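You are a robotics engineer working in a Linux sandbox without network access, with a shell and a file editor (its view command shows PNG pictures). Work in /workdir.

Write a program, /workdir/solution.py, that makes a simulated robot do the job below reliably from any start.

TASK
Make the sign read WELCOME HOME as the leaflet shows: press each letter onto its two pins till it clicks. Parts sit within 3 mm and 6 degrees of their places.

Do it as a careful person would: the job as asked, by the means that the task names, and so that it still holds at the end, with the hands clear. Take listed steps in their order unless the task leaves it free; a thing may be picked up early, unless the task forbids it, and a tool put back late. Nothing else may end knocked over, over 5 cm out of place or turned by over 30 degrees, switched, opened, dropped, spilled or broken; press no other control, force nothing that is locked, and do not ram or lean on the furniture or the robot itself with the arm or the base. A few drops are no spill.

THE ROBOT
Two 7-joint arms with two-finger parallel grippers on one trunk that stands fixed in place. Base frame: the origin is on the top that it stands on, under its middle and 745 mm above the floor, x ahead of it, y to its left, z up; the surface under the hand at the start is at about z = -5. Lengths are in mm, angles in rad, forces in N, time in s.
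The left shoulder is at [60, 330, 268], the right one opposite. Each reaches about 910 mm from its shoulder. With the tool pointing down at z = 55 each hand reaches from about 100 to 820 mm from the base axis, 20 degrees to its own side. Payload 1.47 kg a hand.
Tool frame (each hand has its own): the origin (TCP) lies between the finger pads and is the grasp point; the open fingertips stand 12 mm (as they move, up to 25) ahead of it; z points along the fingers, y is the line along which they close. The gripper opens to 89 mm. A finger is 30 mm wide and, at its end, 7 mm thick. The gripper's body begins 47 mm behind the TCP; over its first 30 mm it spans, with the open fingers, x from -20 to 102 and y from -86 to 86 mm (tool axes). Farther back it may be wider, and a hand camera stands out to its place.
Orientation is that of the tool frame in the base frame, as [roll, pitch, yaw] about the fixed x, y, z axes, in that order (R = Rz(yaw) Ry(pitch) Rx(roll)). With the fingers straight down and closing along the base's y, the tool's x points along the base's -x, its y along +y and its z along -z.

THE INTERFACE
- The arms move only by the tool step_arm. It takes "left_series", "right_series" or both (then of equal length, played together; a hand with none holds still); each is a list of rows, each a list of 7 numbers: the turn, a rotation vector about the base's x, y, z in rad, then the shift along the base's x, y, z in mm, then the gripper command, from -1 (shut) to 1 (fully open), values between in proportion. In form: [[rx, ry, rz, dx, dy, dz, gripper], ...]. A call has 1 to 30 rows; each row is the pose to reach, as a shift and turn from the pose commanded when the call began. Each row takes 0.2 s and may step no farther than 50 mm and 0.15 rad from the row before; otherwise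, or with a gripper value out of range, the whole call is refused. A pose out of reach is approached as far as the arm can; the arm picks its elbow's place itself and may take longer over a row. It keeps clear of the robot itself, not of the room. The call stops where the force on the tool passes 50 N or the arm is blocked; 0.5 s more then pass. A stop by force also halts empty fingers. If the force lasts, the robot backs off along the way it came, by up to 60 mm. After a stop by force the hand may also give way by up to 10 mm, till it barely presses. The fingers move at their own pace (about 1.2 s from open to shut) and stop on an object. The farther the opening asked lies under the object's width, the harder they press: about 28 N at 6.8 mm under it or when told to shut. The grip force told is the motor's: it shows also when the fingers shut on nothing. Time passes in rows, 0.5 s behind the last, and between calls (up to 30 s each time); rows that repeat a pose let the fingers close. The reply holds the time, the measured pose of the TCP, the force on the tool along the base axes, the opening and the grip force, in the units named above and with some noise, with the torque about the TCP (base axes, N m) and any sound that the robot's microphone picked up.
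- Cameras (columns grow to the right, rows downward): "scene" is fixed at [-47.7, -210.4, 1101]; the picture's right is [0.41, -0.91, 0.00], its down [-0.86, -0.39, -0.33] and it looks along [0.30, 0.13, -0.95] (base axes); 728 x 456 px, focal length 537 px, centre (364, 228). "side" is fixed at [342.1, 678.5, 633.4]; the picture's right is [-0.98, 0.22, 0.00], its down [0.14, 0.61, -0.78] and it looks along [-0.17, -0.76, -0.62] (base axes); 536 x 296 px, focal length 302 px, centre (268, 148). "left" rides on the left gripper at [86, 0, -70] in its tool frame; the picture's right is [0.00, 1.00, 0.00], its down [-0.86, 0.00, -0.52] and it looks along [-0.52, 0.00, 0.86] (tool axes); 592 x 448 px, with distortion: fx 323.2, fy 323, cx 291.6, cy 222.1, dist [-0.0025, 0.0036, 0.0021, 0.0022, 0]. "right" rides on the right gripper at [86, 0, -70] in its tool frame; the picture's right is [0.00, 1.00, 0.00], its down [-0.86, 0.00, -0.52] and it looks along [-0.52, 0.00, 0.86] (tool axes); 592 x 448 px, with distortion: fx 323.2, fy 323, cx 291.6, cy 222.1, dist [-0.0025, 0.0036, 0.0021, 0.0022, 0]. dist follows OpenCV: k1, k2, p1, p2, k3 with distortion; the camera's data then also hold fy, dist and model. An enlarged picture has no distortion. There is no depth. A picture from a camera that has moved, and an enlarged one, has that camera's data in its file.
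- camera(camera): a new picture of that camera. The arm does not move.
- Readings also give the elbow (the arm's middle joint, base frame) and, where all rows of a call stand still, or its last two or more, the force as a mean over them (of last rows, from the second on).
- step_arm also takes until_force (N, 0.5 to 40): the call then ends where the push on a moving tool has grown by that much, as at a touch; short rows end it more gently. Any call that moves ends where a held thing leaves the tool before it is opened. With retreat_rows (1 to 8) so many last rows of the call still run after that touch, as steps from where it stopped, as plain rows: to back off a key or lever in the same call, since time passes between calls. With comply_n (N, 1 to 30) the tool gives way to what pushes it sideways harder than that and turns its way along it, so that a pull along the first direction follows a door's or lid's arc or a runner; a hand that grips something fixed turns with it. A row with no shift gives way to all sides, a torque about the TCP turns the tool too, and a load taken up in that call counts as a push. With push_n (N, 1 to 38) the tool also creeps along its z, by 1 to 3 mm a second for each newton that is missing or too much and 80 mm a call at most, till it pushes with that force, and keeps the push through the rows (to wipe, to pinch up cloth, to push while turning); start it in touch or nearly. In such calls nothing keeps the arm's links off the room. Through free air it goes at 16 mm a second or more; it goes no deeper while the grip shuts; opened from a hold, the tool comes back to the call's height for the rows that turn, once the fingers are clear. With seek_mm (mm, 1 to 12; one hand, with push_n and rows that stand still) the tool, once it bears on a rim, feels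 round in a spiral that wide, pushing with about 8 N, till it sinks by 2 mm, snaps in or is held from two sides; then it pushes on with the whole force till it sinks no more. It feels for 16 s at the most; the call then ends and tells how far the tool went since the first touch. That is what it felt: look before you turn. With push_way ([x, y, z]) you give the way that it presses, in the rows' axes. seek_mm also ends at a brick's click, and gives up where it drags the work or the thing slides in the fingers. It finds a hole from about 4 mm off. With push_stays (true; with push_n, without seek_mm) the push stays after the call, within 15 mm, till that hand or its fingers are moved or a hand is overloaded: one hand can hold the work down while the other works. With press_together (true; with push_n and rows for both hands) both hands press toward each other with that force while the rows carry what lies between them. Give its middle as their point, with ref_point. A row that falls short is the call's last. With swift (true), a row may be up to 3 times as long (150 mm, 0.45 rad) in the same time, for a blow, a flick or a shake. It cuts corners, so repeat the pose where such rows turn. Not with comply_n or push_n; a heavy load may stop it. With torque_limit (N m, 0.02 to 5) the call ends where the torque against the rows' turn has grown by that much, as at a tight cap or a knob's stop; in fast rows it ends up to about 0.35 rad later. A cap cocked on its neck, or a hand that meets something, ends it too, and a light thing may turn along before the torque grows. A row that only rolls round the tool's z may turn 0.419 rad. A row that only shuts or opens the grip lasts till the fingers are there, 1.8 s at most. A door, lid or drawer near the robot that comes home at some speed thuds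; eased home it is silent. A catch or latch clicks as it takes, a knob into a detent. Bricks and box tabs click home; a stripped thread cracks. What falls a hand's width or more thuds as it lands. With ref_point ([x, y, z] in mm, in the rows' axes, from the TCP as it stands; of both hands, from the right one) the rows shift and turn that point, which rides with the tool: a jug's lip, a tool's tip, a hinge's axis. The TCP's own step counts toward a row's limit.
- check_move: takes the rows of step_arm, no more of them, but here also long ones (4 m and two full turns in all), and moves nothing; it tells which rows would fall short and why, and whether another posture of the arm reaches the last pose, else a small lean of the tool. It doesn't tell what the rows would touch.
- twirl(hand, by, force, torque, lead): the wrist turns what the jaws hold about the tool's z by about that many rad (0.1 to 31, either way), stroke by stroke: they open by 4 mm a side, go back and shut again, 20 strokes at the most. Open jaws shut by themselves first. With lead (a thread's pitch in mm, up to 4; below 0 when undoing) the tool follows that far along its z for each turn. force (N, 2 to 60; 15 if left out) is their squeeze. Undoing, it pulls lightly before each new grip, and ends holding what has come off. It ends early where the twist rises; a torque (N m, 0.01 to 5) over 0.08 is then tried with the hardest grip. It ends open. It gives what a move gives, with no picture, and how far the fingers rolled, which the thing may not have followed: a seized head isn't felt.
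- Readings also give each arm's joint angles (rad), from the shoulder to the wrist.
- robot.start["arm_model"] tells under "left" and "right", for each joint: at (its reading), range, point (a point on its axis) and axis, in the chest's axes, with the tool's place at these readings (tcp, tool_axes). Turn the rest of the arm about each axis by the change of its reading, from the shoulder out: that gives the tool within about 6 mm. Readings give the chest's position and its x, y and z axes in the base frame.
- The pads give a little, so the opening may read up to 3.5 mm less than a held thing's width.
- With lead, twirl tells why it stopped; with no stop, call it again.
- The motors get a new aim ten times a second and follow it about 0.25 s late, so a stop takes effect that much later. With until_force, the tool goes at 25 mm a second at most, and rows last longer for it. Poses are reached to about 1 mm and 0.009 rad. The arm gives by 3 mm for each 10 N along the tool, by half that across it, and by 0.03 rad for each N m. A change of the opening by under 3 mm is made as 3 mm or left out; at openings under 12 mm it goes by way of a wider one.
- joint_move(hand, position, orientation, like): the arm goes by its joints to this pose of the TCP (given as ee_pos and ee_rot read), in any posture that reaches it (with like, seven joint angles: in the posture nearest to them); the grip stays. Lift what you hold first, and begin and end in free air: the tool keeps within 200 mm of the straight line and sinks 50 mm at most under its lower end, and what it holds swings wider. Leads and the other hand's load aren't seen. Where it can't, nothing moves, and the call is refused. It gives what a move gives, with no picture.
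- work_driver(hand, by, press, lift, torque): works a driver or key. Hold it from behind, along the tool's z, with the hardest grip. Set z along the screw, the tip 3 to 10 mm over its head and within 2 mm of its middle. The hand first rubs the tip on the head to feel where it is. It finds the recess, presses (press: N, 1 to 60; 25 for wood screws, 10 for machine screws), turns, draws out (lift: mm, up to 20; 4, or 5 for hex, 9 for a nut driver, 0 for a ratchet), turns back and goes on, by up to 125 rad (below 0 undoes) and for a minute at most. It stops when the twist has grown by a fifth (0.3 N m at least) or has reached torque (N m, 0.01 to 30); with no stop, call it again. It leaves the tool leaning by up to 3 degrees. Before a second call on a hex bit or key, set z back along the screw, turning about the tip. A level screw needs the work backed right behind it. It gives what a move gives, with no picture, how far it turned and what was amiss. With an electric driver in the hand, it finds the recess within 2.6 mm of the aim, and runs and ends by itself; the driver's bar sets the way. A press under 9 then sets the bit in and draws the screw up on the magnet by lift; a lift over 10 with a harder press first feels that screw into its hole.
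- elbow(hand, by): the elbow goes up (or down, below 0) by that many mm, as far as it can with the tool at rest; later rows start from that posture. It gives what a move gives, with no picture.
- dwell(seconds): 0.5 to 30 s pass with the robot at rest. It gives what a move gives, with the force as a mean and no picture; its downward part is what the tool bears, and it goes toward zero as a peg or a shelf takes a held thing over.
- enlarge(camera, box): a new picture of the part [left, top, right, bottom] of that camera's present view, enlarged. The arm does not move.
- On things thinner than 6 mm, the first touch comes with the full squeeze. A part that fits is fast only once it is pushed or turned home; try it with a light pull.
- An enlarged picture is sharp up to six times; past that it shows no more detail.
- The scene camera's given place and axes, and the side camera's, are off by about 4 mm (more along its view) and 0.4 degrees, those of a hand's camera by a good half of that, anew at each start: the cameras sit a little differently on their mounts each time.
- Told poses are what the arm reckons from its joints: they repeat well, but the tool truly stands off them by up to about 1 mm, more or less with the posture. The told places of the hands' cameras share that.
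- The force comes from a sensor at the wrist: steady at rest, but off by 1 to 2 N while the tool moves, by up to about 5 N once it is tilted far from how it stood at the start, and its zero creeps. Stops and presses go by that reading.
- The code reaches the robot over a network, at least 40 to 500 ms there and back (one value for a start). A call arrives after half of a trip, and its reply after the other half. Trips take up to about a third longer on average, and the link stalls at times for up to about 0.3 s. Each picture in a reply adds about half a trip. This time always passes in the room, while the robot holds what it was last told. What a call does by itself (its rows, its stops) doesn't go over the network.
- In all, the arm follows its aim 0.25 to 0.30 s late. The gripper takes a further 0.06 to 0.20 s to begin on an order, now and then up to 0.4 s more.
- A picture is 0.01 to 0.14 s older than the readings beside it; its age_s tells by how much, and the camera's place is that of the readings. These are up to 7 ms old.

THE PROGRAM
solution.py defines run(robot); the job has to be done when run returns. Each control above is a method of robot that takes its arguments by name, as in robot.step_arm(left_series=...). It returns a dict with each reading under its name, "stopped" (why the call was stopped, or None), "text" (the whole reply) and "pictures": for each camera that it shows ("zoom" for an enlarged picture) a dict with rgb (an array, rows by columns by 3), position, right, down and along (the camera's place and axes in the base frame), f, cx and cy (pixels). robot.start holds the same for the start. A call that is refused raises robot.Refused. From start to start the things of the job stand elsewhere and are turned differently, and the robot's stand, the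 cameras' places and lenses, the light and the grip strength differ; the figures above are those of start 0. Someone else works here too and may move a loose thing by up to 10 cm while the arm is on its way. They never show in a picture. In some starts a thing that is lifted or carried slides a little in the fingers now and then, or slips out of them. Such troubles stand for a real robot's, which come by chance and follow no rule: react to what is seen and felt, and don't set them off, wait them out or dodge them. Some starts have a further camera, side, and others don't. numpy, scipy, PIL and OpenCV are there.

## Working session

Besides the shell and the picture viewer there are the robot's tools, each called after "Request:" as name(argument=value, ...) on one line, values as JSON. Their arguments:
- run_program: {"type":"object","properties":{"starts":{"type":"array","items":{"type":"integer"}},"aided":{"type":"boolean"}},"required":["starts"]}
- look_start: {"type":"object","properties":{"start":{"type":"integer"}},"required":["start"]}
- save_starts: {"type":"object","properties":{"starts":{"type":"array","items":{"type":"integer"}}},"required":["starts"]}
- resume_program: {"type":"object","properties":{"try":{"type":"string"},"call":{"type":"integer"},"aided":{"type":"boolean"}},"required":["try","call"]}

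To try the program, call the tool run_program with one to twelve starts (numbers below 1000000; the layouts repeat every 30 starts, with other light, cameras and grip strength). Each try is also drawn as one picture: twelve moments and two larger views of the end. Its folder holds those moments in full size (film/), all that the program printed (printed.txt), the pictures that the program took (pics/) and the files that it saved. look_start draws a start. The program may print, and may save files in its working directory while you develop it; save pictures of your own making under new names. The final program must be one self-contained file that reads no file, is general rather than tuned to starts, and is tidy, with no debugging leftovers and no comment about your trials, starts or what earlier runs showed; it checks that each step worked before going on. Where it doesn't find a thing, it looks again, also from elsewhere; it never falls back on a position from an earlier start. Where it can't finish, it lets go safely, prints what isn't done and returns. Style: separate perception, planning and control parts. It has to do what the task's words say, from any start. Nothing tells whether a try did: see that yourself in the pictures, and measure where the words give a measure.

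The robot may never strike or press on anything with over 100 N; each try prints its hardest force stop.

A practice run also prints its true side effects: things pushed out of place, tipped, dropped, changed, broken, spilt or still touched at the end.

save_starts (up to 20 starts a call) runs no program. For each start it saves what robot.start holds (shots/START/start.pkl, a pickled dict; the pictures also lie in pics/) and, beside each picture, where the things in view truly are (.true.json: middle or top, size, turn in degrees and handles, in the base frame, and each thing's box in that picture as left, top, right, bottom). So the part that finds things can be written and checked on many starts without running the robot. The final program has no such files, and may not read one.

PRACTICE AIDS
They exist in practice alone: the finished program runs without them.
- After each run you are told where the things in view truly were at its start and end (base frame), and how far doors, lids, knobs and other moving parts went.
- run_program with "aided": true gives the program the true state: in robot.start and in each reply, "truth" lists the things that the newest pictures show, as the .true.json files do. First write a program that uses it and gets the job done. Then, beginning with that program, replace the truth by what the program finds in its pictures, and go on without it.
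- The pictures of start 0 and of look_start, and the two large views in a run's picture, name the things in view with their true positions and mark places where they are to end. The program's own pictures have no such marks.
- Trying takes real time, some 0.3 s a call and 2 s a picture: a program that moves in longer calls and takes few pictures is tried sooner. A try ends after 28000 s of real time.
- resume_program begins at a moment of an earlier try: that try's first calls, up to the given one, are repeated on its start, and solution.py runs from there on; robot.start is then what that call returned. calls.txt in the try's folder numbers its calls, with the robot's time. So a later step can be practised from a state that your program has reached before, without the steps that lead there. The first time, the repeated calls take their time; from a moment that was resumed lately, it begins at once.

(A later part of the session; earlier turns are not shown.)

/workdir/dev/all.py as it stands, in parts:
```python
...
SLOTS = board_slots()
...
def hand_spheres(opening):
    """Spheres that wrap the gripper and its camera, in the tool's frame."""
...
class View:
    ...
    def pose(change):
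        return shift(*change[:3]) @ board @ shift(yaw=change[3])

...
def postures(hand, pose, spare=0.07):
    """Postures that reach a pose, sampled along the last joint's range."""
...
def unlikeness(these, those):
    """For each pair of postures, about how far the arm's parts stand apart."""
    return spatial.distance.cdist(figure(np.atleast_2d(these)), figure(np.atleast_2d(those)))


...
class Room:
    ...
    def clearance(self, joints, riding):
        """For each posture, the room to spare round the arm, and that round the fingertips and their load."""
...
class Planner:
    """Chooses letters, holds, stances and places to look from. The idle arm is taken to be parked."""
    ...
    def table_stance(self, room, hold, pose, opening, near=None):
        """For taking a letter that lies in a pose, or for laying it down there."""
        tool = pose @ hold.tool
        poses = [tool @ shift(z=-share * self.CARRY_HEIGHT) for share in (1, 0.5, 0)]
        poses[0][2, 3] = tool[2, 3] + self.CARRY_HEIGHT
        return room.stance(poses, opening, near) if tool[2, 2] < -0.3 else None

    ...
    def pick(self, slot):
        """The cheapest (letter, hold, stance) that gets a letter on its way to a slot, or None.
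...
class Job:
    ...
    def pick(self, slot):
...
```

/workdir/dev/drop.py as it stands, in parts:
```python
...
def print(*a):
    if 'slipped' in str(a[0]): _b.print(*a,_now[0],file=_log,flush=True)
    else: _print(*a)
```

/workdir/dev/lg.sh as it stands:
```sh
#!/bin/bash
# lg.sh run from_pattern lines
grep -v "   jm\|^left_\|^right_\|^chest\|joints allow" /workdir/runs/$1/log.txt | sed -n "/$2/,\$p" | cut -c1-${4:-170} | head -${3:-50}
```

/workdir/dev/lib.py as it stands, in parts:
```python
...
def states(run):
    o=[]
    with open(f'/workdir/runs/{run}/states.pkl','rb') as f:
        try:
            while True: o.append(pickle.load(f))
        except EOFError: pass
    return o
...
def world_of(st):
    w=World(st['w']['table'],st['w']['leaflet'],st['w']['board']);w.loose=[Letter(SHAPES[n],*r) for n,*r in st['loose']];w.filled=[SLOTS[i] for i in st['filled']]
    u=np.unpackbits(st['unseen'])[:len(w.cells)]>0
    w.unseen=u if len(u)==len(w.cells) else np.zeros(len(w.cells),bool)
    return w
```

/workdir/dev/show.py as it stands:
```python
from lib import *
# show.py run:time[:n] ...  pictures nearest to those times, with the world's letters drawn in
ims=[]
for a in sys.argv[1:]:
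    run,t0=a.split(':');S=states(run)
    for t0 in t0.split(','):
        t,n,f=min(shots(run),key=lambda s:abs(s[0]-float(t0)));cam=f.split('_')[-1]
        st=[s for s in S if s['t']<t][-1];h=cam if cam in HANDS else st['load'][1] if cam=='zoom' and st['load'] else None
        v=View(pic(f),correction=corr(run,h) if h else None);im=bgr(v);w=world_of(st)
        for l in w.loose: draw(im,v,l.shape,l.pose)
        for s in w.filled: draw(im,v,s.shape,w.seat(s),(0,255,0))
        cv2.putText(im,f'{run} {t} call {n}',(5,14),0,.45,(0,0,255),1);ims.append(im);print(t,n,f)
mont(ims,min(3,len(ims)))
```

Request:
run_program(starts=[101,106,113,115,121,123,120,110])

```text
start 101: the program ran to its end; ended at 2280 s after 1149 calls; force stops 0; side effects: none; picture: runs/025_start101/film.png
truly, at the start (base frame, mm): sign board middle [263.0, -239.0, 13.0], turned -96.0 degrees; wooden w letter middle [340.0, -741.0, 8.0], turned 82.0 degrees; wooden e letter middle [49.0, -172.0, 8.0], turned 57.0 degrees; wooden l letter middle [39.0, -652.0, 8.0], turned -130.0 degrees; wooden c letter middle [343.0, 187.0, 8.0], turned 24.0 degrees; wooden o letter middle [80.0, -466.0, 8.0], turned -48.0 degrees; wooden m letter middle [122.0, -16.0, 8.0], turned -131.0 degrees; wooden e letter middle [212.0, -538.0, 8.0], turned -84.0 degrees; wooden h letter middle [394.0, -307.0, 8.0], turned 72.0 degrees; wooden o letter middle [421.0, -199.0, 8.0], turned -67.0 degrees; wooden m letter middle [416.0, -635.0, 8.0], turned 43.0 degrees; wooden e letter middle [225.0, 210.0, 8.0], turned 134.0 degrees; sign leaflet middle [563.0, -299.0, 133.0], turned -96.0 degrees
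truly, at the end (base frame, mm): sign board middle [263.0, -238.0, 13.0], turned -96.0 degrees; wooden w letter middle [323.0, -82.0, 24.0], turned -96.0 degrees; wooden e letter middle [286.0, -413.0, 24.0], turned -96.0 degrees; wooden l letter middle [311.0, -190.0, 24.0], turned -96.0 degrees; wooden c letter middle [305.0, -241.0, 24.0], turned -96.0 degrees; wooden o letter middle [225.0, -204.0, 24.0], turned 84.0 degrees; wooden m letter middle [218.0, -263.0, 24.0], turned -96.0 degrees; wooden e letter middle [316.0, -142.0, 24.0], turned -96.0 degrees; wooden h letter middle [231.0, -149.0, 24.0], turned 83.0 degrees; wooden o letter middle [299.0, -298.0, 24.0], turned -96.0 degrees; wooden m letter middle [292.0, -358.0, 24.0], turned -96.0 degrees; wooden e letter middle [212.0, -319.0, 24.0], turned -97.0 degrees
W (1w): it did not slide onto its pins. 86.3
W (1w): it does not click, so it may have landed face down. 140.5
E (7w): it does not show from over it. 992.5
O (2h): its pins are out of reach. 1173.4
E (4h): it does not stay where it was seen. 1594.5
E (4h): it does not stay where it was seen. 1896.7
E (4h): it does not show from over it. 1946.3
RESULT 10 10 2115.6
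RESULT 11 11 2275.7
The sign reads WELCOME HOME.
real 3085 cpu 420

start 106: the program ran to its end; ended at 2078 s after 1014 calls; force stops 0; side effects: none; picture: runs/025_start106/film.png
truly, at the start (base frame, mm): sign board middle [293.0, -57.0, 4.0], turned 95.0 degrees; wooden w letter middle [236.0, -558.0, -1.0], turned 121.0 degrees; wooden e letter middle [26.0, 155.0, -1.0], turned -101.0 degrees; wooden l letter middle [377.0, -518.0, -1.0], turned 76.0 degrees; wooden c letter middle [421.0, 221.0, -1.0], turned 148.0 degrees; wooden o letter middle [154.0, -417.0, -1.0], turned -42.0 degrees; wooden m letter middle [567.0, 289.0, -1.0], turned -109.0 degrees; wooden e letter middle [667.0, -383.0, -1.0], turned 89.0 degrees; wooden h letter middle [292.0, 218.0, -1.0], turned -6.0 degrees; wooden o letter middle [458.0, 419.0, -1.0], turned -87.0 degrees; wooden m letter middle [461.0, -126.0, -1.0], turned 159.0 degrees; wooden e letter middle [377.0, 320.0, -1.0], turned 80.0 degrees; sign leaflet middle [611.0, -48.0, 124.0], turned -87.0 degrees
truly, at the end (base frame, mm): sign board middle [293.0, -57.0, 4.0], turned 95.0 degrees; wooden w letter middle [266.0, -222.0, 15.0], turned 95.0 degrees; wooden e letter middle [261.0, -162.0, 15.0], turned 95.0 degrees; wooden l letter middle [256.0, -114.0, 15.0], turned 95.0 degrees; wooden c letter middle [252.0, -62.0, 15.0], turned 95.0 degrees; wooden o letter middle [338.0, -83.0, 15.0], turned 95.0 degrees; wooden m letter middle [541.0, 187.0, 16.0], turned 35.0 degrees; wooden e letter middle [327.0, 33.0, 15.0], turned 95.0 degrees; wooden h letter middle [343.0, -138.0, 15.0], turned -85.0 degrees; wooden o letter middle [247.0, -5.0, 15.0], turned -85.0 degrees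; wooden m letter middle [241.0, 54.0, 15.0], turned 95.0 degrees; wooden e letter middle [236.0, 110.0, 15.0], turned 95.0 degrees
W (1w): it does not click, so it may have landed face down. 174.2
W (1w): it does not show from over it. 215.9
W (1w): it does not click, so it may have landed face down. 305.9
E (2w): it does not click, so it may have landed face down. 615.0
M (3h): the fingers cannot get round it. 1737.3
E (4h): it does not click, so it may have landed face down. 1890.5
RESULT 10 10 2042.7
M (3h): the fingers cannot get round it. 2052.2
RESULT 10 10 2071.7
Not clicked on: M (letter 3 of HOME) (no further try is left).
real 2869 cpu 326

start 113: the program ran to its end; ended at 3177 s after 1375 calls; force stops 0; side effects: none; picture: runs/025_start113/film.png
truly, at the start (base frame, mm): sign board middle [334.0, 19.0, 12.0], turned -88.0 degrees; wooden w letter middle [571.0, -323.0, 7.0], turned -168.0 degrees; wooden e letter middle [179.0, 19.0, 7.0], turned 132.0 degrees; wooden l letter middle [153.0, -128.0, 7.0], turned -53.0 degrees; wooden c letter middle [383.0, 348.0, 7.0], turned 91.0 degrees; wooden o letter middle [440.0, -352.0, 7.0], turned 36.0 degrees; wooden m letter middle [298.0, 297.0, 7.0], turned -151.0 degrees; wooden e letter middle [226.0, -346.0, 7.0], turned 36.0 degrees; wooden h letter middle [29.0, 133.0, 7.0], turned 149.0 degrees; wooden o letter middle [517.0, 274.0, 7.0], turned -18.0 degrees; wooden m letter middle [164.0, -432.0, 7.0], turned 36.0 degrees; wooden e letter middle [380.0, 480.0, 7.0], turned 43.0 degrees; sign leaflet middle [578.0, 0.0, 131.0], turned -87.0 degrees
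truly, at the end (base frame, mm): sign board middle [334.0, 19.0, 12.0], turned -88.0 degrees; wooden w letter middle [370.0, 182.0, 23.0], turned -88.0 degrees; wooden e letter middle [372.0, 122.0, 23.0], turned -88.0 degrees; wooden l letter middle [374.0, 74.0, 23.0], turned -88.0 degrees; wooden c letter middle [376.0, 22.0, 23.0], turned -88.0 degrees; wooden o letter middle [378.0, -35.0, 23.0], turned -88.0 degrees; wooden m letter middle [293.0, -13.0, 23.0], turned -88.0 degrees; wooden e letter middle [295.0, -69.0, 23.0], turned -88.0 degrees; wooden h letter middle [289.0, 102.0, 23.0], turned -88.0 degrees; wooden o letter middle [291.0, 47.0, 23.0], turned -88.0 degrees; wooden m letter middle [380.0, -95.0, 23.0], turned -87.0 degrees; wooden e letter middle [383.0, -151.0, 23.0], turned -88.0 degrees
M (6w): it does not click, so it may have landed face down. 881.2
M (6w): it does not click, so it may have landed face down. 1002.9
E (7w): it does not click, so it may have landed face down. 1388.8
E (7w): it does not click, so it may have landed face down. 1550.1
O (2h): it does not click, so it may have landed face down. 2121.0
M (3h): it does not click, so it may have landed face down. 2438.0
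M (3h): it does not click, so it may have landed face down. 2566.3
E (4h): it does not click, so it may have landed face down. 2982.1
RESULT 11 11 3173.4
The sign reads WELCOME HOME.
real 4304 cpu 337

start 115: the program ran to its end; ended at 1734 s after 789 calls; force stops 0; side effects: none; picture: runs/025_start115/film.png
truly, at the start (base frame, mm): sign board middle [227.0, 2.0, 10.0], turned 88.0 degrees; wooden w letter middle [461.0, -424.0, 5.0], turned -24.0 degrees; wooden e letter middle [342.0, 282.0, 5.0], turned -23.0 degrees; wooden l letter middle [387.0, -86.0, 5.0], turned 23.0 degrees; wooden c letter middle [460.0, 290.0, 5.0], turned -104.0 degrees; wooden o letter middle [432.0, -180.0, 5.0], turned 86.0 degrees; wooden m letter middle [14.0, 202.0, 5.0], turned 173.0 degrees; wooden e letter middle [431.0, -325.0, 5.0], turned -12.0 degrees; wooden h letter middle [314.0, 460.0, 5.0], turned -12.0 degrees; wooden o letter middle [217.0, 432.0, 5.0], turned 147.0 degrees; wooden m letter middle [184.0, -320.0, 5.0], turned 170.0 degrees; wooden e letter middle [542.0, 399.0, 5.0], turned -159.0 degrees; sign leaflet middle [581.0, -24.0, 130.0], turned -85.0 degrees
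truly, at the end (base frame, mm): sign board middle [227.0, 3.0, 10.0], turned 88.0 degrees; wooden w letter middle [179.0, -157.0, 21.0], turned 87.0 degrees; wooden e letter middle [181.0, -97.0, 21.0], turned 88.0 degrees; wooden l letter middle [183.0, -49.0, 21.0], turned 88.0 degrees; wooden c letter middle [185.0, 3.0, 21.0], turned 87.0 degrees; wooden o letter middle [187.0, 60.0, 21.0], turned -92.0 degrees; wooden m letter middle [270.0, 31.0, 21.0], turned 88.0 degrees; wooden e letter middle [192.0, 176.0, 21.0], turned 88.0 degrees; wooden h letter middle [266.0, -83.0, 21.0], turned 88.0 degrees; wooden o letter middle [268.0, -29.0, 21.0], turned -93.0 degrees; wooden m letter middle [190.0, 120.0, 21.0], turned 88.0 degrees; wooden e letter middle [273.0, 87.0, 21.0], turned 87.0 degrees
O (2h): it does not click, so it may have landed face down. 1182.6
M (3h): it does not click, so it may have landed face down. 1502.1
RESULT 11 11 1728.9
The sign reads WELCOME HOME.
real 2435 cpu 211

start 121: the program ran to its end; ended at 2213 s after 999 calls; force stops 0; side effects: none; picture: runs/025_start121/film.png
truly, at the start (base frame, mm): sign board middle [335.0, 244.0, 10.0], turned 99.0 degrees; wooden w letter middle [143.0, 28.0, 5.0], turned -136.0 degrees; wooden e letter middle [152.0, 365.0, 5.0], turned -12.0 degrees; wooden l letter middle [229.0, -113.0, 5.0], turned -166.0 degrees; wooden c letter middle [562.0, 572.0, 5.0], turned -52.0 degrees; wooden o letter middle [119.0, -64.0, 5.0], turned 126.0 degrees; wooden m letter middle [139.0, 222.0, 5.0], turned 169.0 degrees; wooden e letter middle [359.0, -203.0, 5.0], turned -28.0 degrees; wooden h letter middle [287.0, 625.0, 5.0], turned -172.0 degrees; wooden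 o letter middle [371.0, 537.0, 5.0], turned -139.0 degrees; wooden m letter middle [469.0, -178.0, 5.0], turned 20.0 degrees; wooden e letter middle [93.0, 477.0, 5.0], turned 16.0 degrees; sign leaflet middle [608.0, 174.0, 130.0], turned -89.0 degrees
truly, at the end (base frame, mm): sign board middle [335.0, 244.0, 10.0], turned 99.0 degrees; wooden w letter middle [319.0, 78.0, 21.0], turned 99.0 degrees; wooden e letter middle [310.0, 137.0, 21.0], turned 99.0 degrees; wooden l letter middle [302.0, 184.0, 21.0], turned 99.0 degrees; wooden c letter middle [293.0, 236.0, 21.0], turned 99.0 degrees; wooden o letter middle [381.0, 221.0, 21.0], turned -81.0 degrees; wooden m letter middle [371.0, 280.0, 21.0], turned 99.0 degrees; wooden e letter middle [265.0, 406.0, 21.0], turned 99.0 degrees; wooden h letter middle [390.0, 167.0, 21.0], turned 99.0 degrees; wooden o letter middle [284.0, 292.0, 21.0], turned 99.0 degrees; wooden m letter middle [274.0, 351.0, 21.0], turned 99.0 degrees; wooden e letter middle [362.0, 336.0, 21.0], turned 99.0 degrees
W (1w): it does not click, so it may have landed face down. 159.8
E (2w): the fingers did not get hold of it. 355.4
E (2w): it does not click, so it may have landed face down. 628.7
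O (5w): it does not show in the fingers. 1191.1
O (5w): it does not show in the fingers. 1194.6
O (5w): it does not click, so it may have landed face down. 1246.2
E (7w): it does not click, so it may have landed face down. 1658.5
RESULT 11 11 2207.7
The sign reads WELCOME HOME.
real 3179 cpu 334

start 123: the program ran to its end; ended at 4026 s after 1290 calls; force stops 0; side effects: none; picture: runs/025_start123/film.png
truly, at the start (base frame, mm): sign board middle [320.0, -51.0, 6.0], turned -93.0 degrees; wooden w letter middle [50.0, -428.0, 1.0], turned 10.0 degrees; wooden e letter middle [300.0, 318.0, 1.0], turned 7.0 degrees; wooden l letter middle [184.0, -307.0, 1.0], turned 140.0 degrees; wooden c letter middle [83.0, 123.0, 1.0], turned 159.0 degrees; wooden o letter middle [48.0, -102.0, 1.0], turned 171.0 degrees; wooden m letter middle [476.0, 218.0, 1.0], turned -146.0 degrees; wooden e letter middle [237.0, -535.0, 1.0], turned 75.0 degrees; wooden h letter middle [95.0, 23.0, 1.0], turned 73.0 degrees; wooden o letter middle [379.0, 265.0, 1.0], turned -139.0 degrees; wooden m letter middle [31.0, -204.0, 1.0], turned 22.0 degrees; wooden e letter middle [251.0, 402.0, 1.0], turned -145.0 degrees; sign leaflet middle [558.0, -63.0, 126.0], turned -92.0 degrees
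truly, at the end (base frame, mm): sign board middle [320.0, -52.0, 6.0], turned -93.0 degrees; wooden w letter middle [122.0, -434.0, 18.0], turned 41.0 degrees; wooden e letter middle [368.0, 47.0, 17.0], turned -93.0 degrees; wooden l letter middle [365.0, -1.0, 17.0], turned -93.0 degrees; wooden c letter middle [362.0, -53.0, 17.0], turned -93.0 degrees; wooden o letter middle [280.0, -20.0, 17.0], turned 87.0 degrees; wooden m letter middle [355.0, -170.0, 17.0], turned -94.0 degrees; wooden e letter middle [351.0, -226.0, 17.0], turned -93.0 degrees; wooden h letter middle [283.0, 35.0, 17.0], turned -94.0 degrees; wooden o letter middle [358.0, -110.0, 17.0], turned 87.0 degrees; wooden m letter middle [276.0, -79.0, 17.0], turned -93.0 degrees; wooden e letter middle [273.0, -135.0, 17.0], turned -93.0 degrees
W (1w): the fingers cannot get round it. 48.7
M (6w): it does not show from over it. 686.8
M (6w): it does not stay where it was seen. 773.1
M (6w): it does not stay where it was seen. 851.9
M (6w): it does not stay where it was seen. 934.9
M (6w): it does not stay where it was seen. 1016.5
M (6w): it does not stay where it was seen. 1097.3
M (6w): it does not stay where it was seen. 1176.2
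M (6w): it does not stay where it was seen. 1256.9
M (6w): it does not stay where it was seen. 1333.9
M (6w): it does not stay where it was seen. 1405.7
M (6w): it does not stay where it was seen. 1484.3
M (6w): it does not stay where it was seen. 1561.5
M (6w): it does not stay where it was seen. 1638.0
M (6w): it does not stay where it was seen. 1708.3
M (6w): it does not stay where it was seen. 1781.4
M (6w): it does not stay where it was seen. 1861.2
M (6w): it does not stay where it was seen. 1937.1
M (6w): it does not stay where it was seen. 2017.1
M (6w): it does not stay where it was seen. 2095.8
M (6w): it does not stay where it was seen. 2174.5
M (6w): it does not stay where it was seen. 2253.6
M (6w): it does not stay where it was seen. 2332.6
M (6w): it does not stay where it was seen. 2412.2
O (2h): it does not show from over it. 2870.2
O (2h): it does not show from over it. 2897.4
O (2h): it does not show from over it. 2923.2
O (2h): it does not show from over it. 2945.6
O (2h): it does not show from over it. 2969.8
O (2h): it does not show from over it. 3009.1
O (2h): it does not show from over it. 3044.3
O (2h): it does not click, so it may have landed face down. 3184.9
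RESULT 9 9 3662.1
W (1w): the fingers cannot get round it. 3670.7
M (6w): it does not click, so it may have landed face down. 3831.5
RESULT 10 10 4019.8
Not clicked on: W (letter 1 of WELCOME) (no further try is left).
real 6117 cpu 1921

start 120: the program ran to its end; ended at 1811 s after 938 calls; force stops 0; side effects: none; picture: runs/025_start120/film.png
truly, at the start (base frame, mm): sign board middle [255.0, -132.0, 7.0], turned -99.0 degrees; wooden w letter middle [108.0, -456.0, 2.0], turned -4.0 degrees; wooden e letter middle [95.0, 129.0, 2.0], turned -120.0 degrees; wooden l letter middle [314.0, -415.0, 2.0], turned 153.0 degrees; wooden c letter middle [459.0, 63.0, 2.0], turned 61.0 degrees; wooden o letter middle [10.0, -238.0, 2.0], turned -136.0 degrees; wooden m letter middle [223.0, 164.0, 2.0], turned 166.0 degrees; wooden e letter middle [183.0, -525.0, 2.0], turned -116.0 degrees; wooden h letter middle [308.0, 220.0, 2.0], turned 116.0 degrees; wooden o letter middle [410.0, 273.0, 2.0], turned -96.0 degrees; wooden m letter middle [153.0, -608.0, 2.0], turned -175.0 degrees; wooden e letter middle [486.0, 168.0, 2.0], turned -72.0 degrees; sign leaflet middle [495.0, -215.0, 126.0], turned -93.0 degrees
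truly, at the end (base frame, mm): sign board middle [255.0, -131.0, 7.0], turned -99.0 degrees; wooden w letter middle [320.0, 22.0, 18.0], turned -99.0 degrees; wooden e letter middle [201.0, -210.0, 18.0], turned -99.0 degrees; wooden l letter middle [304.0, -85.0, 18.0], turned -98.0 degrees; wooden c letter middle [297.0, -136.0, 18.0], turned -98.0 degrees; wooden o letter middle [218.0, -96.0, 18.0], turned 82.0 degrees; wooden m letter middle [209.0, -155.0, 18.0], turned -98.0 degrees; wooden e letter middle [271.0, -307.0, 18.0], turned -99.0 degrees; wooden h letter middle [226.0, -41.0, 18.0], turned -98.0 degrees; wooden o letter middle [288.0, -193.0, 18.0], turned -99.0 degrees; wooden m letter middle [279.0, -252.0, 18.0], turned -99.0 degrees; wooden e letter middle [311.0, -37.0, 18.0], turned -98.0 degrees
E (2w): the fingers did not get hold of it. 209.2
E (2w): the fingers did not get hold of it. 234.4
E (2w): the fingers did not get hold of it. 254.3
E (7w): it does not click, so it may have landed face down. 899.2
M (3h): it does not click, so it may have landed face down. 1558.4
RESULT 11 11 1806.8
The sign reads WELCOME HOME.
real 2768 cpu 300

start 110: the program ran to its end; ended at 2355 s after 1112 calls; force stops 0; side effects: none; picture: runs/025_start110/film.png
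truly, at the start (base frame, mm): sign board middle [310.0, -73.0, 3.0], turned -95.0 degrees; wooden w letter middle [203.0, -393.0, -2.0], turned 109.0 degrees; wooden e letter middle [460.0, 351.0, -2.0], turned -101.0 degrees; wooden l letter middle [384.0, -434.0, -2.0], turned 33.0 degrees; wooden c letter middle [405.0, 229.0, -2.0], turned 89.0 degrees; wooden o letter middle [56.0, -521.0, -2.0], turned -37.0 degrees; wooden m letter middle [190.0, 216.0, -2.0], turned 93.0 degrees; wooden e letter middle [284.0, -367.0, -2.0], turned -43.0 degrees; wooden h letter middle [68.0, 84.0, -2.0], turned -59.0 degrees; wooden o letter middle [250.0, 365.0, -2.0], turned -36.0 degrees; wooden m letter middle [323.0, -525.0, -2.0], turned -161.0 degrees; wooden e letter middle [273.0, 276.0, -2.0], turned 157.0 degrees; sign leaflet middle [561.0, -131.0, 123.0], turned -88.0 degrees
truly, at the end (base frame, mm): sign board middle [313.0, -74.0, 3.0], turned -95.0 degrees; wooden w letter middle [367.0, 83.0, 14.0], turned -95.0 degrees; wooden e letter middle [363.0, 23.0, 14.0], turned -95.0 degrees; wooden l letter middle [359.0, -25.0, 14.0], turned -95.0 degrees; wooden c letter middle [355.0, -77.0, 14.0], turned -95.0 degrees; wooden o letter middle [273.0, -42.0, 14.0], turned -95.0 degrees; wooden m letter middle [268.0, -102.0, 14.0], turned -95.0 degrees; wooden e letter middle [341.0, -249.0, 14.0], turned -95.0 degrees; wooden h letter middle [278.0, 13.0, 14.0], turned 85.0 degrees; wooden o letter middle [350.0, -134.0, 14.0], turned 85.0 degrees; wooden m letter middle [345.0, -193.0, 14.0], turned -95.0 degrees; wooden e letter middle [264.0, -157.0, 14.0], turned -95.0 degrees
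E (7w): it does not click, so it may have landed face down. 1289.3
O (2h): it does not click, so it may have landed face down. 1662.4
O (2h): it does not click, so it may have landed face down. 1828.8
E (4h): it does not click, so it may have landed face down. 2198.9
RESULT 11 11 2351.7
The sign reads WELCOME HOME.
real 3424 cpu 510
```

```bash
cd /workdir/dev && f() { grep "^SLOT\|TEST\|Trouble\|^[A-Z] (\|^ pick\|^ lay" ../runs/$1/log.txt | sed -E 's/ play.*//; s/  +/ /g; s/\.[0-9]+//g' | cut -c1-70; }; f 025_start113 | sed -n '/SLOT M/,/SLOT H/p' | head -50 | tr '\n' ';'; echo; echo; f 025_start106 | sed -n '/SLOT W/,/SLOT E/p' | tr '\n' ';'; echo; echo; f 025_start110 | sed -n '/SLOT H/,/SLOT M/p' | tr '\n' ';'; echo; echo; ./lg.sh 025_start123 "SLOT M" 32 120
```

```text
SLOT M 716; TEST flip; pick [ 162 -431 -0] -144 right 0 lie -1 lean 0; lay [ 168. -125 -1] 2; pick [ 168. -133 22] -180 left 5 lie 0 lean 0; lay [166 -95 -1] 1; pick [167 -97 14] 45 left 0 lie 1 lean 0;M (6w): it does not click, so it may have landed face down. 881; pick [379 -95 14] 92 left 2 lie -1 lean 0; lay [166 -95 -1] 0;Trouble with M (letter 6 of WELCOME): it slipped out of the fingers. 9; pick [170 -88 14 ] 179 left 0 lie 1 lean 0;M (6w): it does not click, so it may have landed face down. 1002; pick [379 -95 14] 92 left 2 lie -1 lean 0; lay [166 -95 -1] 0; pick [166 -95 -1] 0 right 0 lie -1 lean 0; lay [106 -99 -1] 1; pick [ 100 -105 23] 135 left 5 lie 0 lean 0; lay [160 -6 -1] 1; pick [162 -8 14] 45 right 0 lie 1 lean 0;SLOT E 1180; pick [380 478 14] 43 left 0 lie 1 lean 0; TEST drop [376 408 101 ];Trouble with E (letter 7 of WELCOME): it slipped out of the fingers. 1; pick [292 337 23] 44 left 0 lie 1 lean 0; pick [291 336 23] 44 left 0 lie 1 lean 0; pick [291 336 23] 44 left 0 lie 1 lean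 0;E (7w): it does not click, so it may have landed face down. 1388; pick [ 381 -150 14] -88 left 0 lie -1 lean 0; lay [164 -66 -1] 1; pick [164 -66 -1] -90 right 0 lie -1 lean 0;Trouble with E (letter 7 of WELCOME): it slipped out of the fingers. 1; pick [162 -47 15 ] -90 right 0 lie 1 lean 0;E (7w): it does not click, so it may have landed face down. 1550; pick [ 382 -151 14] -88 left 0 lie -1 lean 0; lay [164 -66 -1] 1; pick [164 -66 -1] -90 right 0 lie -1 lean 0; lay [104 -69 -1] 1; pick [ 98 -75 16] -120 left 5 lie 0 lean 0; lay [158 23 -1] 2; pick [155 26 14] 135 left 0 lie 1 lean 0;SLOT H 1728;SLOT M 2287; TEST flip; pick [295 293 -0] 28 left 2 lie -1 lean 0; lay [348 336 -1] 0; pick [340 335 23] -15 left 5 lie 0 lean 0; lay [160 -6 -1] 0; pick [161 -9 14] -45 right 0 lie 1 lean 0;M (3h): it does not click, so it may have landed face down. 2438;

SLOT W 9; pick [ 232 -550 11] 121 right 0 lie 1 lean 0;Trouble with W (letter 1 of WELCOME): it slipped out of the fingers. 2; pick [ 235 -555 6] 119 right 0 lie 1 lean 0; TEST drop [ 245 -268 94 ];Trouble with W (letter 1 of WELCOME): it slipped out of the fingers. 4; pick [ 183 -292 15] 44 right 6 lie 0 lean 0; lay [436 104 -8 ] 2; pick [436 101 7 ] 180 left 2 lie 1 lean 0;W (1w): it does not click, so it may have landed face down. 174; pick [ 266 -220 6] -85 left 0 lie -1 lean 0; lay [442 -15 -9] 0; pick [442 -15 -9] -90 right 1 lie -1 lean 0;W (1w): it does not show from over it. 215; pick [420 52 6] 99 left 0 lie 1 lean 0;W (1w): it does not click, so it may have landed face down. 305; pick [ 266 -220 6] -85 left 0 lie -1 lean 0; lay [435 134 -9] 0; pick [435 134 -9] -90 left 2 lie -1 lean 0; lay [108 59 -9] 1; pick [103 66 13] -135 right 6 lie 0 lean 0; lay [440 14 -9] 1; pick [439 16 6] 79 left 0 lie 1 lean 0;SLOT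 E 453;

SLOT H 1441; pick [69 83 6] -59 right 1 lie 1 lean 0; TEST drop [186 39 96. ];Trouble with H (letter 1 of HOME): it slipped out of the fingers. 1470; pick [142 44 5] 74 left 0 lie 1 lean 0;SLOT O 1527; pick [ 54 -521 5] -37 right 0 lie 1 lean 0; TEST drop [ 211 -203 94. ];Trouble with O (letter 2 of HOME): it slipped out of the fingers. 1549; pick [ 176 -273 4] 0 right 0 lie 1 lean 0; pick [ 174 -273 5] 0 right 0 lie 1 lean 0; lay [142 9 -10] 0; pick [142 9 5] 45 left 0 lie 1 lean 0;O (2h): it does not click, so it may have landed face down. 1662; pick [272 -41 5] 85 left 0 lie -1 lean 0; lay [354 218 -10] 0; pick [354 218 -10] 45 left 0 lie -1 lean 1; lay [384 218 -10] 0;Trouble with O (letter 2 of HOME): it slipped out of the fingers. 1711; pick [424 175 15] 123 right 4 lie 0 lean 0; lay [142 -20 -10] 0; pick [144 -18 5] -45 left 0 lie 1 lean 0;O (2h): it does not click, so it may have landed face down. 1828; pick [272 -41 5] 85 right 0 lie -1 lean 0; lay [143 69 -10] 0; pick [143 69 -10] 0 right 0 lie -1 lean 1; lay [173 99 -10] 2; pick [167 93 11] 30 right 4 lie 0 lean 0; lay [143 39 -10] 1; pick [142 39 5] 45 left 0 lie 1 lean 0;SLOT M 1961;

SLOT M 605.6
 pick [474.1  218.15   8.49] -146 left 0 lie 1 lean 0.0 play 14.0 cost 0.7 0.0
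  askew
  seen [475.45 218.1    8.17] 1.0 0.004
  grip 0.6 26.7 F [0.7, 0.1, 0.4] off [-0.06 -0.28 -0.19]
 TEST drop [416.75 -26.69  97.8 ]
Trouble with M (letter 6 of WELCOME): it slipped out of the fingers. 649.8
  askew M [ 432. -138.    4.] z0.99 s1.00 M [ 453. -124.   16.] z0.00 s0.76
 pick [ 461.48 -124.22   15.89] 86 left 5 lie 0 lean 0.0 play 11.0 cost 2.0 5.5
  askew
M (6w): it does not show from over it. 686.8
 pick [  30.1  -202.55    9.57] 22 right 0 lie 1 lean 0.4 play 14.0 cost 3.0 2.9
  askew
  seen [  30.99 -204.07    8.27] 1.0 0.005
 pick [  30.99 -204.07    8.27] 22 right 0 lie 1 lean 0.4 play 14.0 cost 3.0 4.2
  askew
  seen [  31.14 -203.98    8.  ] 1.0 0.004
 pick [  31.14 -203.98    8.  ] 22 right 0 lie 1 lean 0.4 play 14.0 cost 3.0 4.2
  askew
  seen [  31.07 -203.85    8.16] 1.0 0.005
 pick [  31.07 -203.85    8.16] 22 right 0 lie 1 lean 0.4 play 14.0 cost 3.0 4.2
  askew
  seen [  31.06 -203.83    8.16] 1.0 0.004
 pick [  31.06 -203.83    8.16] 22 right 0 lie 1 lean 0.4 play 14.0 cost 3.0 4.2
  askew
  seen [  31.08 -203.83    8.15] 1.0 0.004
 pick [  31.08 -203.83    8.15] 22 right 0 lie 1 lean 0.4 play 14.0 cost 3.0 4.2
  askew
  seen [  31.06 -203.82    8.17] 1.0 0.004
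 pick [  31.06 -203.82    8.17] 22 right 0 lie 1 lean 0.4 play 14.0 cost 3.0 4.2
  askew
  seen [  31.07 -203.85    8.15] 1.0 0.004
```

```bash
cd /workdir/dev && python3 show.py 025_start106:1737 025_start123:48,773,2897 025_start101:1173,1594 >/dev/null
```

```text
(no output)
```

View /workdir/dev/m.png

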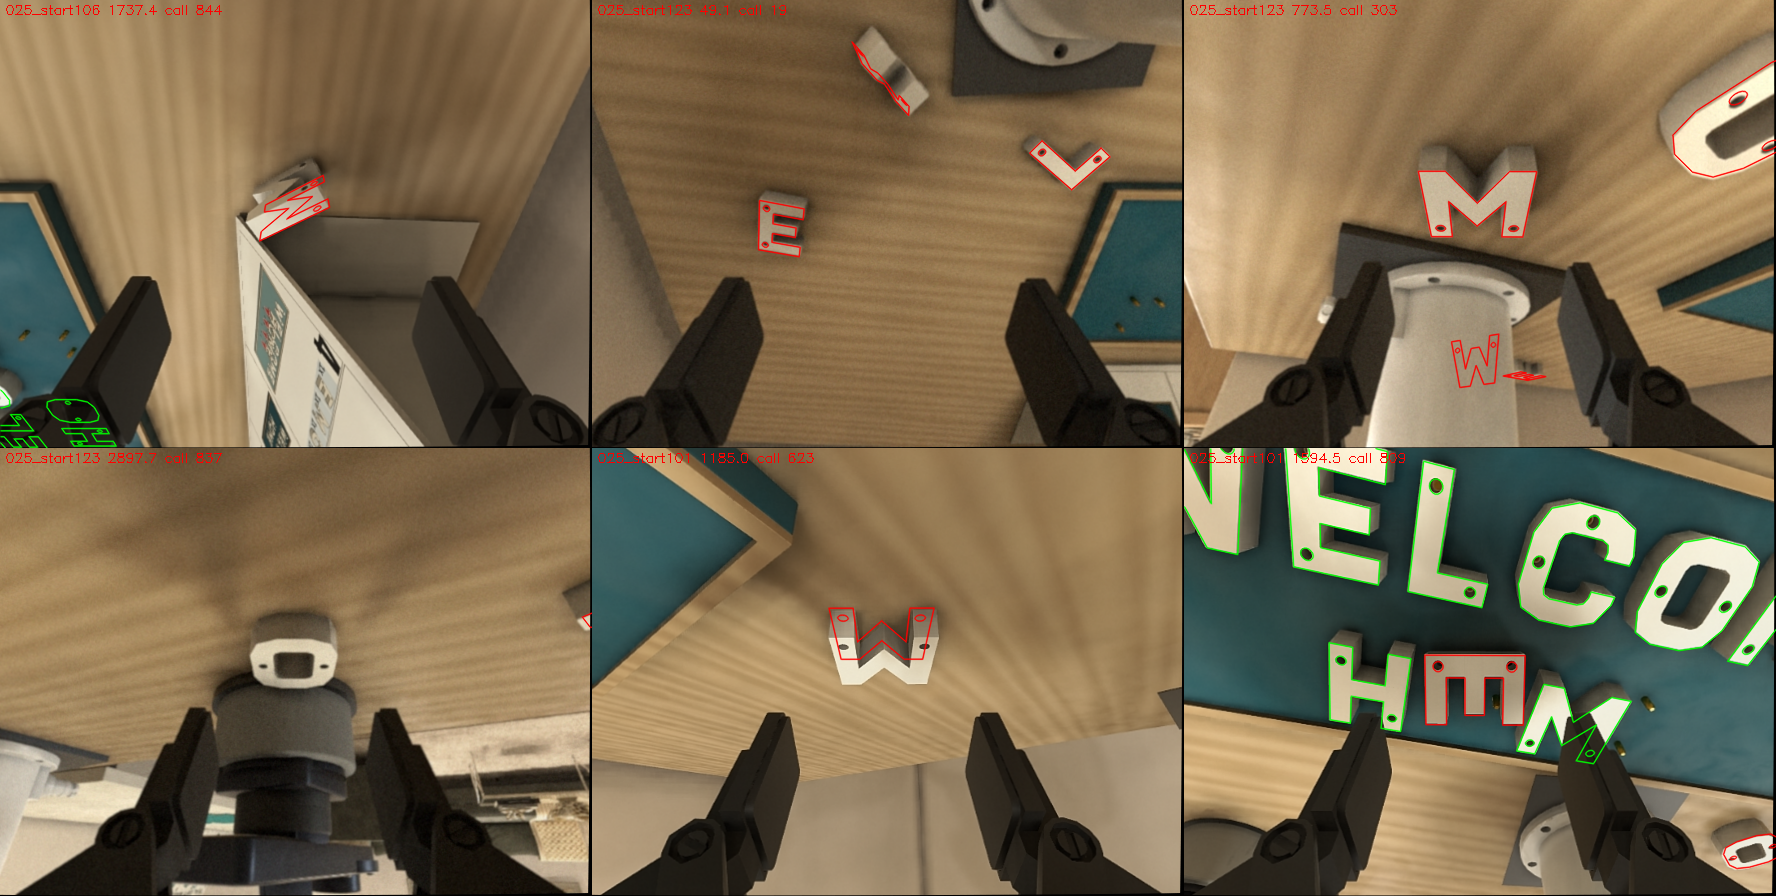

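```bash
cd /workdir/dev && cat > t39.py <<'E'
from lib import *
run,t0,k=sys.argv[1],float(sys.argv[2]),int(sys.argv[3]);st=[s for s in states(run) if s['t']<t0][-1];w=world_of(st);p=Planner(w,states(run)[0]['q'])
l,h,s=p.pick(SLOTS[k]);q=st['q'][h.hand];print(h.hand,l.pose[:3,3],s.joints,q,unlikeness(q,s.joints),s.cost)
room=p.room(h.hand,l);r=hand_spheres(h.wide)
for q0 in (s.joints,q):
  for P in s.poses:
    o=postures(h.hand,P);d=np.linalg.norm(o-q0,axis=1);q0=o[d.argmin()];print(' ',d.min().round(2),q0,*room.clearance(q0[None],r))
print(p.table_stance(room,h,l.pose,h.wide,q) is not None)
E
python3 t39.py 025_start123 773 5; grep -A12 "686.8" ../runs/025_start123/log.txt | grep jm | cut -c1-140; ./lg.sh 025_start101 "SLOT E 14" 24 110;  ./lg.sh 025_start123 "SLOT W" 12 110; ./lg.sh 025_start101 "SLOT E 9" 16 110
```

```text
right [  31.07 -203.85    8.15] [ 2.04 -0.55 -0.2   2.99 -0.15  1.09  0.02] [ 1.98 -0.56 -0.14  3.   -0.12  1.09 -0.  ] [[9.68]] 4.185497264209777
  0.0 [ 2.04 -0.55 -0.2   2.99 -0.15  1.09  0.02] [21.75] [54.55]
  0.17 [ 2.03 -0.48 -0.22  3.05 -0.17  0.96  0.02] [19.26] [29.07]
  0.57 [ 2.31 -0.44 -0.61  3.09 -0.4   0.87  0.17] [23.98] [5.08]
  0.01 [ 1.99 -0.55 -0.15  3.   -0.12  1.09 -0.  ] [21.75] [54.55]
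  0.17 [ 1.98 -0.47 -0.16  3.05 -0.13  0.96 -0.  ] [19.26] [29.07]
  0.65 [ 2.31 -0.44 -0.61  3.09 -0.4   0.87  0.17] [23.98] [5.08]
False
   jm left [ 453. -125.  105.] [ 0.88  0.58 -0.01  1.59 -0.02  0.99  2.4 ] off 2.0 dq 1.62 t 686.8
   jm left [451. 275. 284.] [ 0.1  -0.27  0.03  2.16  0.03  1.27  1.5 ] off 1.0 dq 0.9 t 692.4
   jm left [211. 425. 261.] [-0.7  -1.13  0.08  2.73  0.08  1.54  0.6 ] off 5.0 dq 0.9 t 694.5
   jm left [151. 563. 300.] [-1.2  -0.81  0.    2.49  0.    1.46 -0.  ] off 8.0 dq 0.61 t 696.2
   jm right [ 252. -284.  206.] [ 0.24 -0.86  0.    2.76 -0.    1.4  -0.01] off 1.0 dq 1.11 t 698.7
   jm right [  87. -204.  120.] [ 1.35 -0.91  0.02  3.02  0.01  1.35 -0.03] off 5.0 dq 1.12 t 701.1
   jm right [  24. -186.   76.] [ 1.86 -0.54  0.01  2.99 -0.03  1.09 -0.08] off 7.0 dq 0.52 t 702.7
   jm right [  25. -188.   74.] [ 2.04 -0.56 -0.2   3.   -0.15  1.1   0.02] off 9.0 dq 0.25 t 715.1
SLOT W 9.5
 search W 195 [ 144.64 -468.96   11.  ]
 pick [  51.68 -427.72    9.17] 9 right 5 lie 1 lean 0.5 play 14.0 cost 7.5 6.2
  seen [  49.62 -427.86    8.19] 0.97 0.003
  grip 0.8 26.7 F [-0.2, -0.1, 0.3] off [ 0.32  0.53 -0.23]
 lay [ 338.03 -372.01   -6.41] 0.2
  STOP 34.0 stopped (right hand): the held thing left the tool; the commanded pose is now the measured one
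Trouble with W (letter 1 of WELCOME): it slipped out of the fingers. 34.0
  askew W [ 122. -435.   17.] z-0.00 s0.87
  askew W [ 121. -435.   17.] z0.02 s0.80
W (1w): the fingers cannot get round it. 48.7
SLOT E 48.7
SLOT E 940.0
 pick [226.85 208.51  16.7 ] 134 right 0 lie 1 lean 0.2 play 14.0 cost 1.5 0.7
  seen [225.59 209.61  14.94] 1.0 0.001
  grip 0.6 27.6 F [-0.1, -0.9, 0.1] off [-0.08  0.38  0.87]
 TEST drop [ 265.22 -195.32  104.8 ]
Trouble with E (letter 7 of WELCOME): it slipped out of the fingers. 965.3
  askew E [ 232. -199.   35.] z0.91 s0.94
 pick [ 235.68 -199.14   42.57] 180 right 0 lie 1 lean 0.4 play 14.0 cost 0.0 0.5
  askew
E (7w): it does not show from over it. 992.5
 pick [  52.38 -172.02   17.  ] 57 right 0 lie 1 lean 0.0 play 14.0 cost 0.0 8.4
  askew
  seen [  49.89 -172.25   15.5 ] 1.0 0.003
  grip 0.6 26.9 F [-0.2, -0.7, 0.6] off [-0.12 -0.44 -0.37]
 mount 2.3
  held 0.93 [-0.42 -0.36 -0.67] [ 0.35 -0.45  0.09] w 50.0
```

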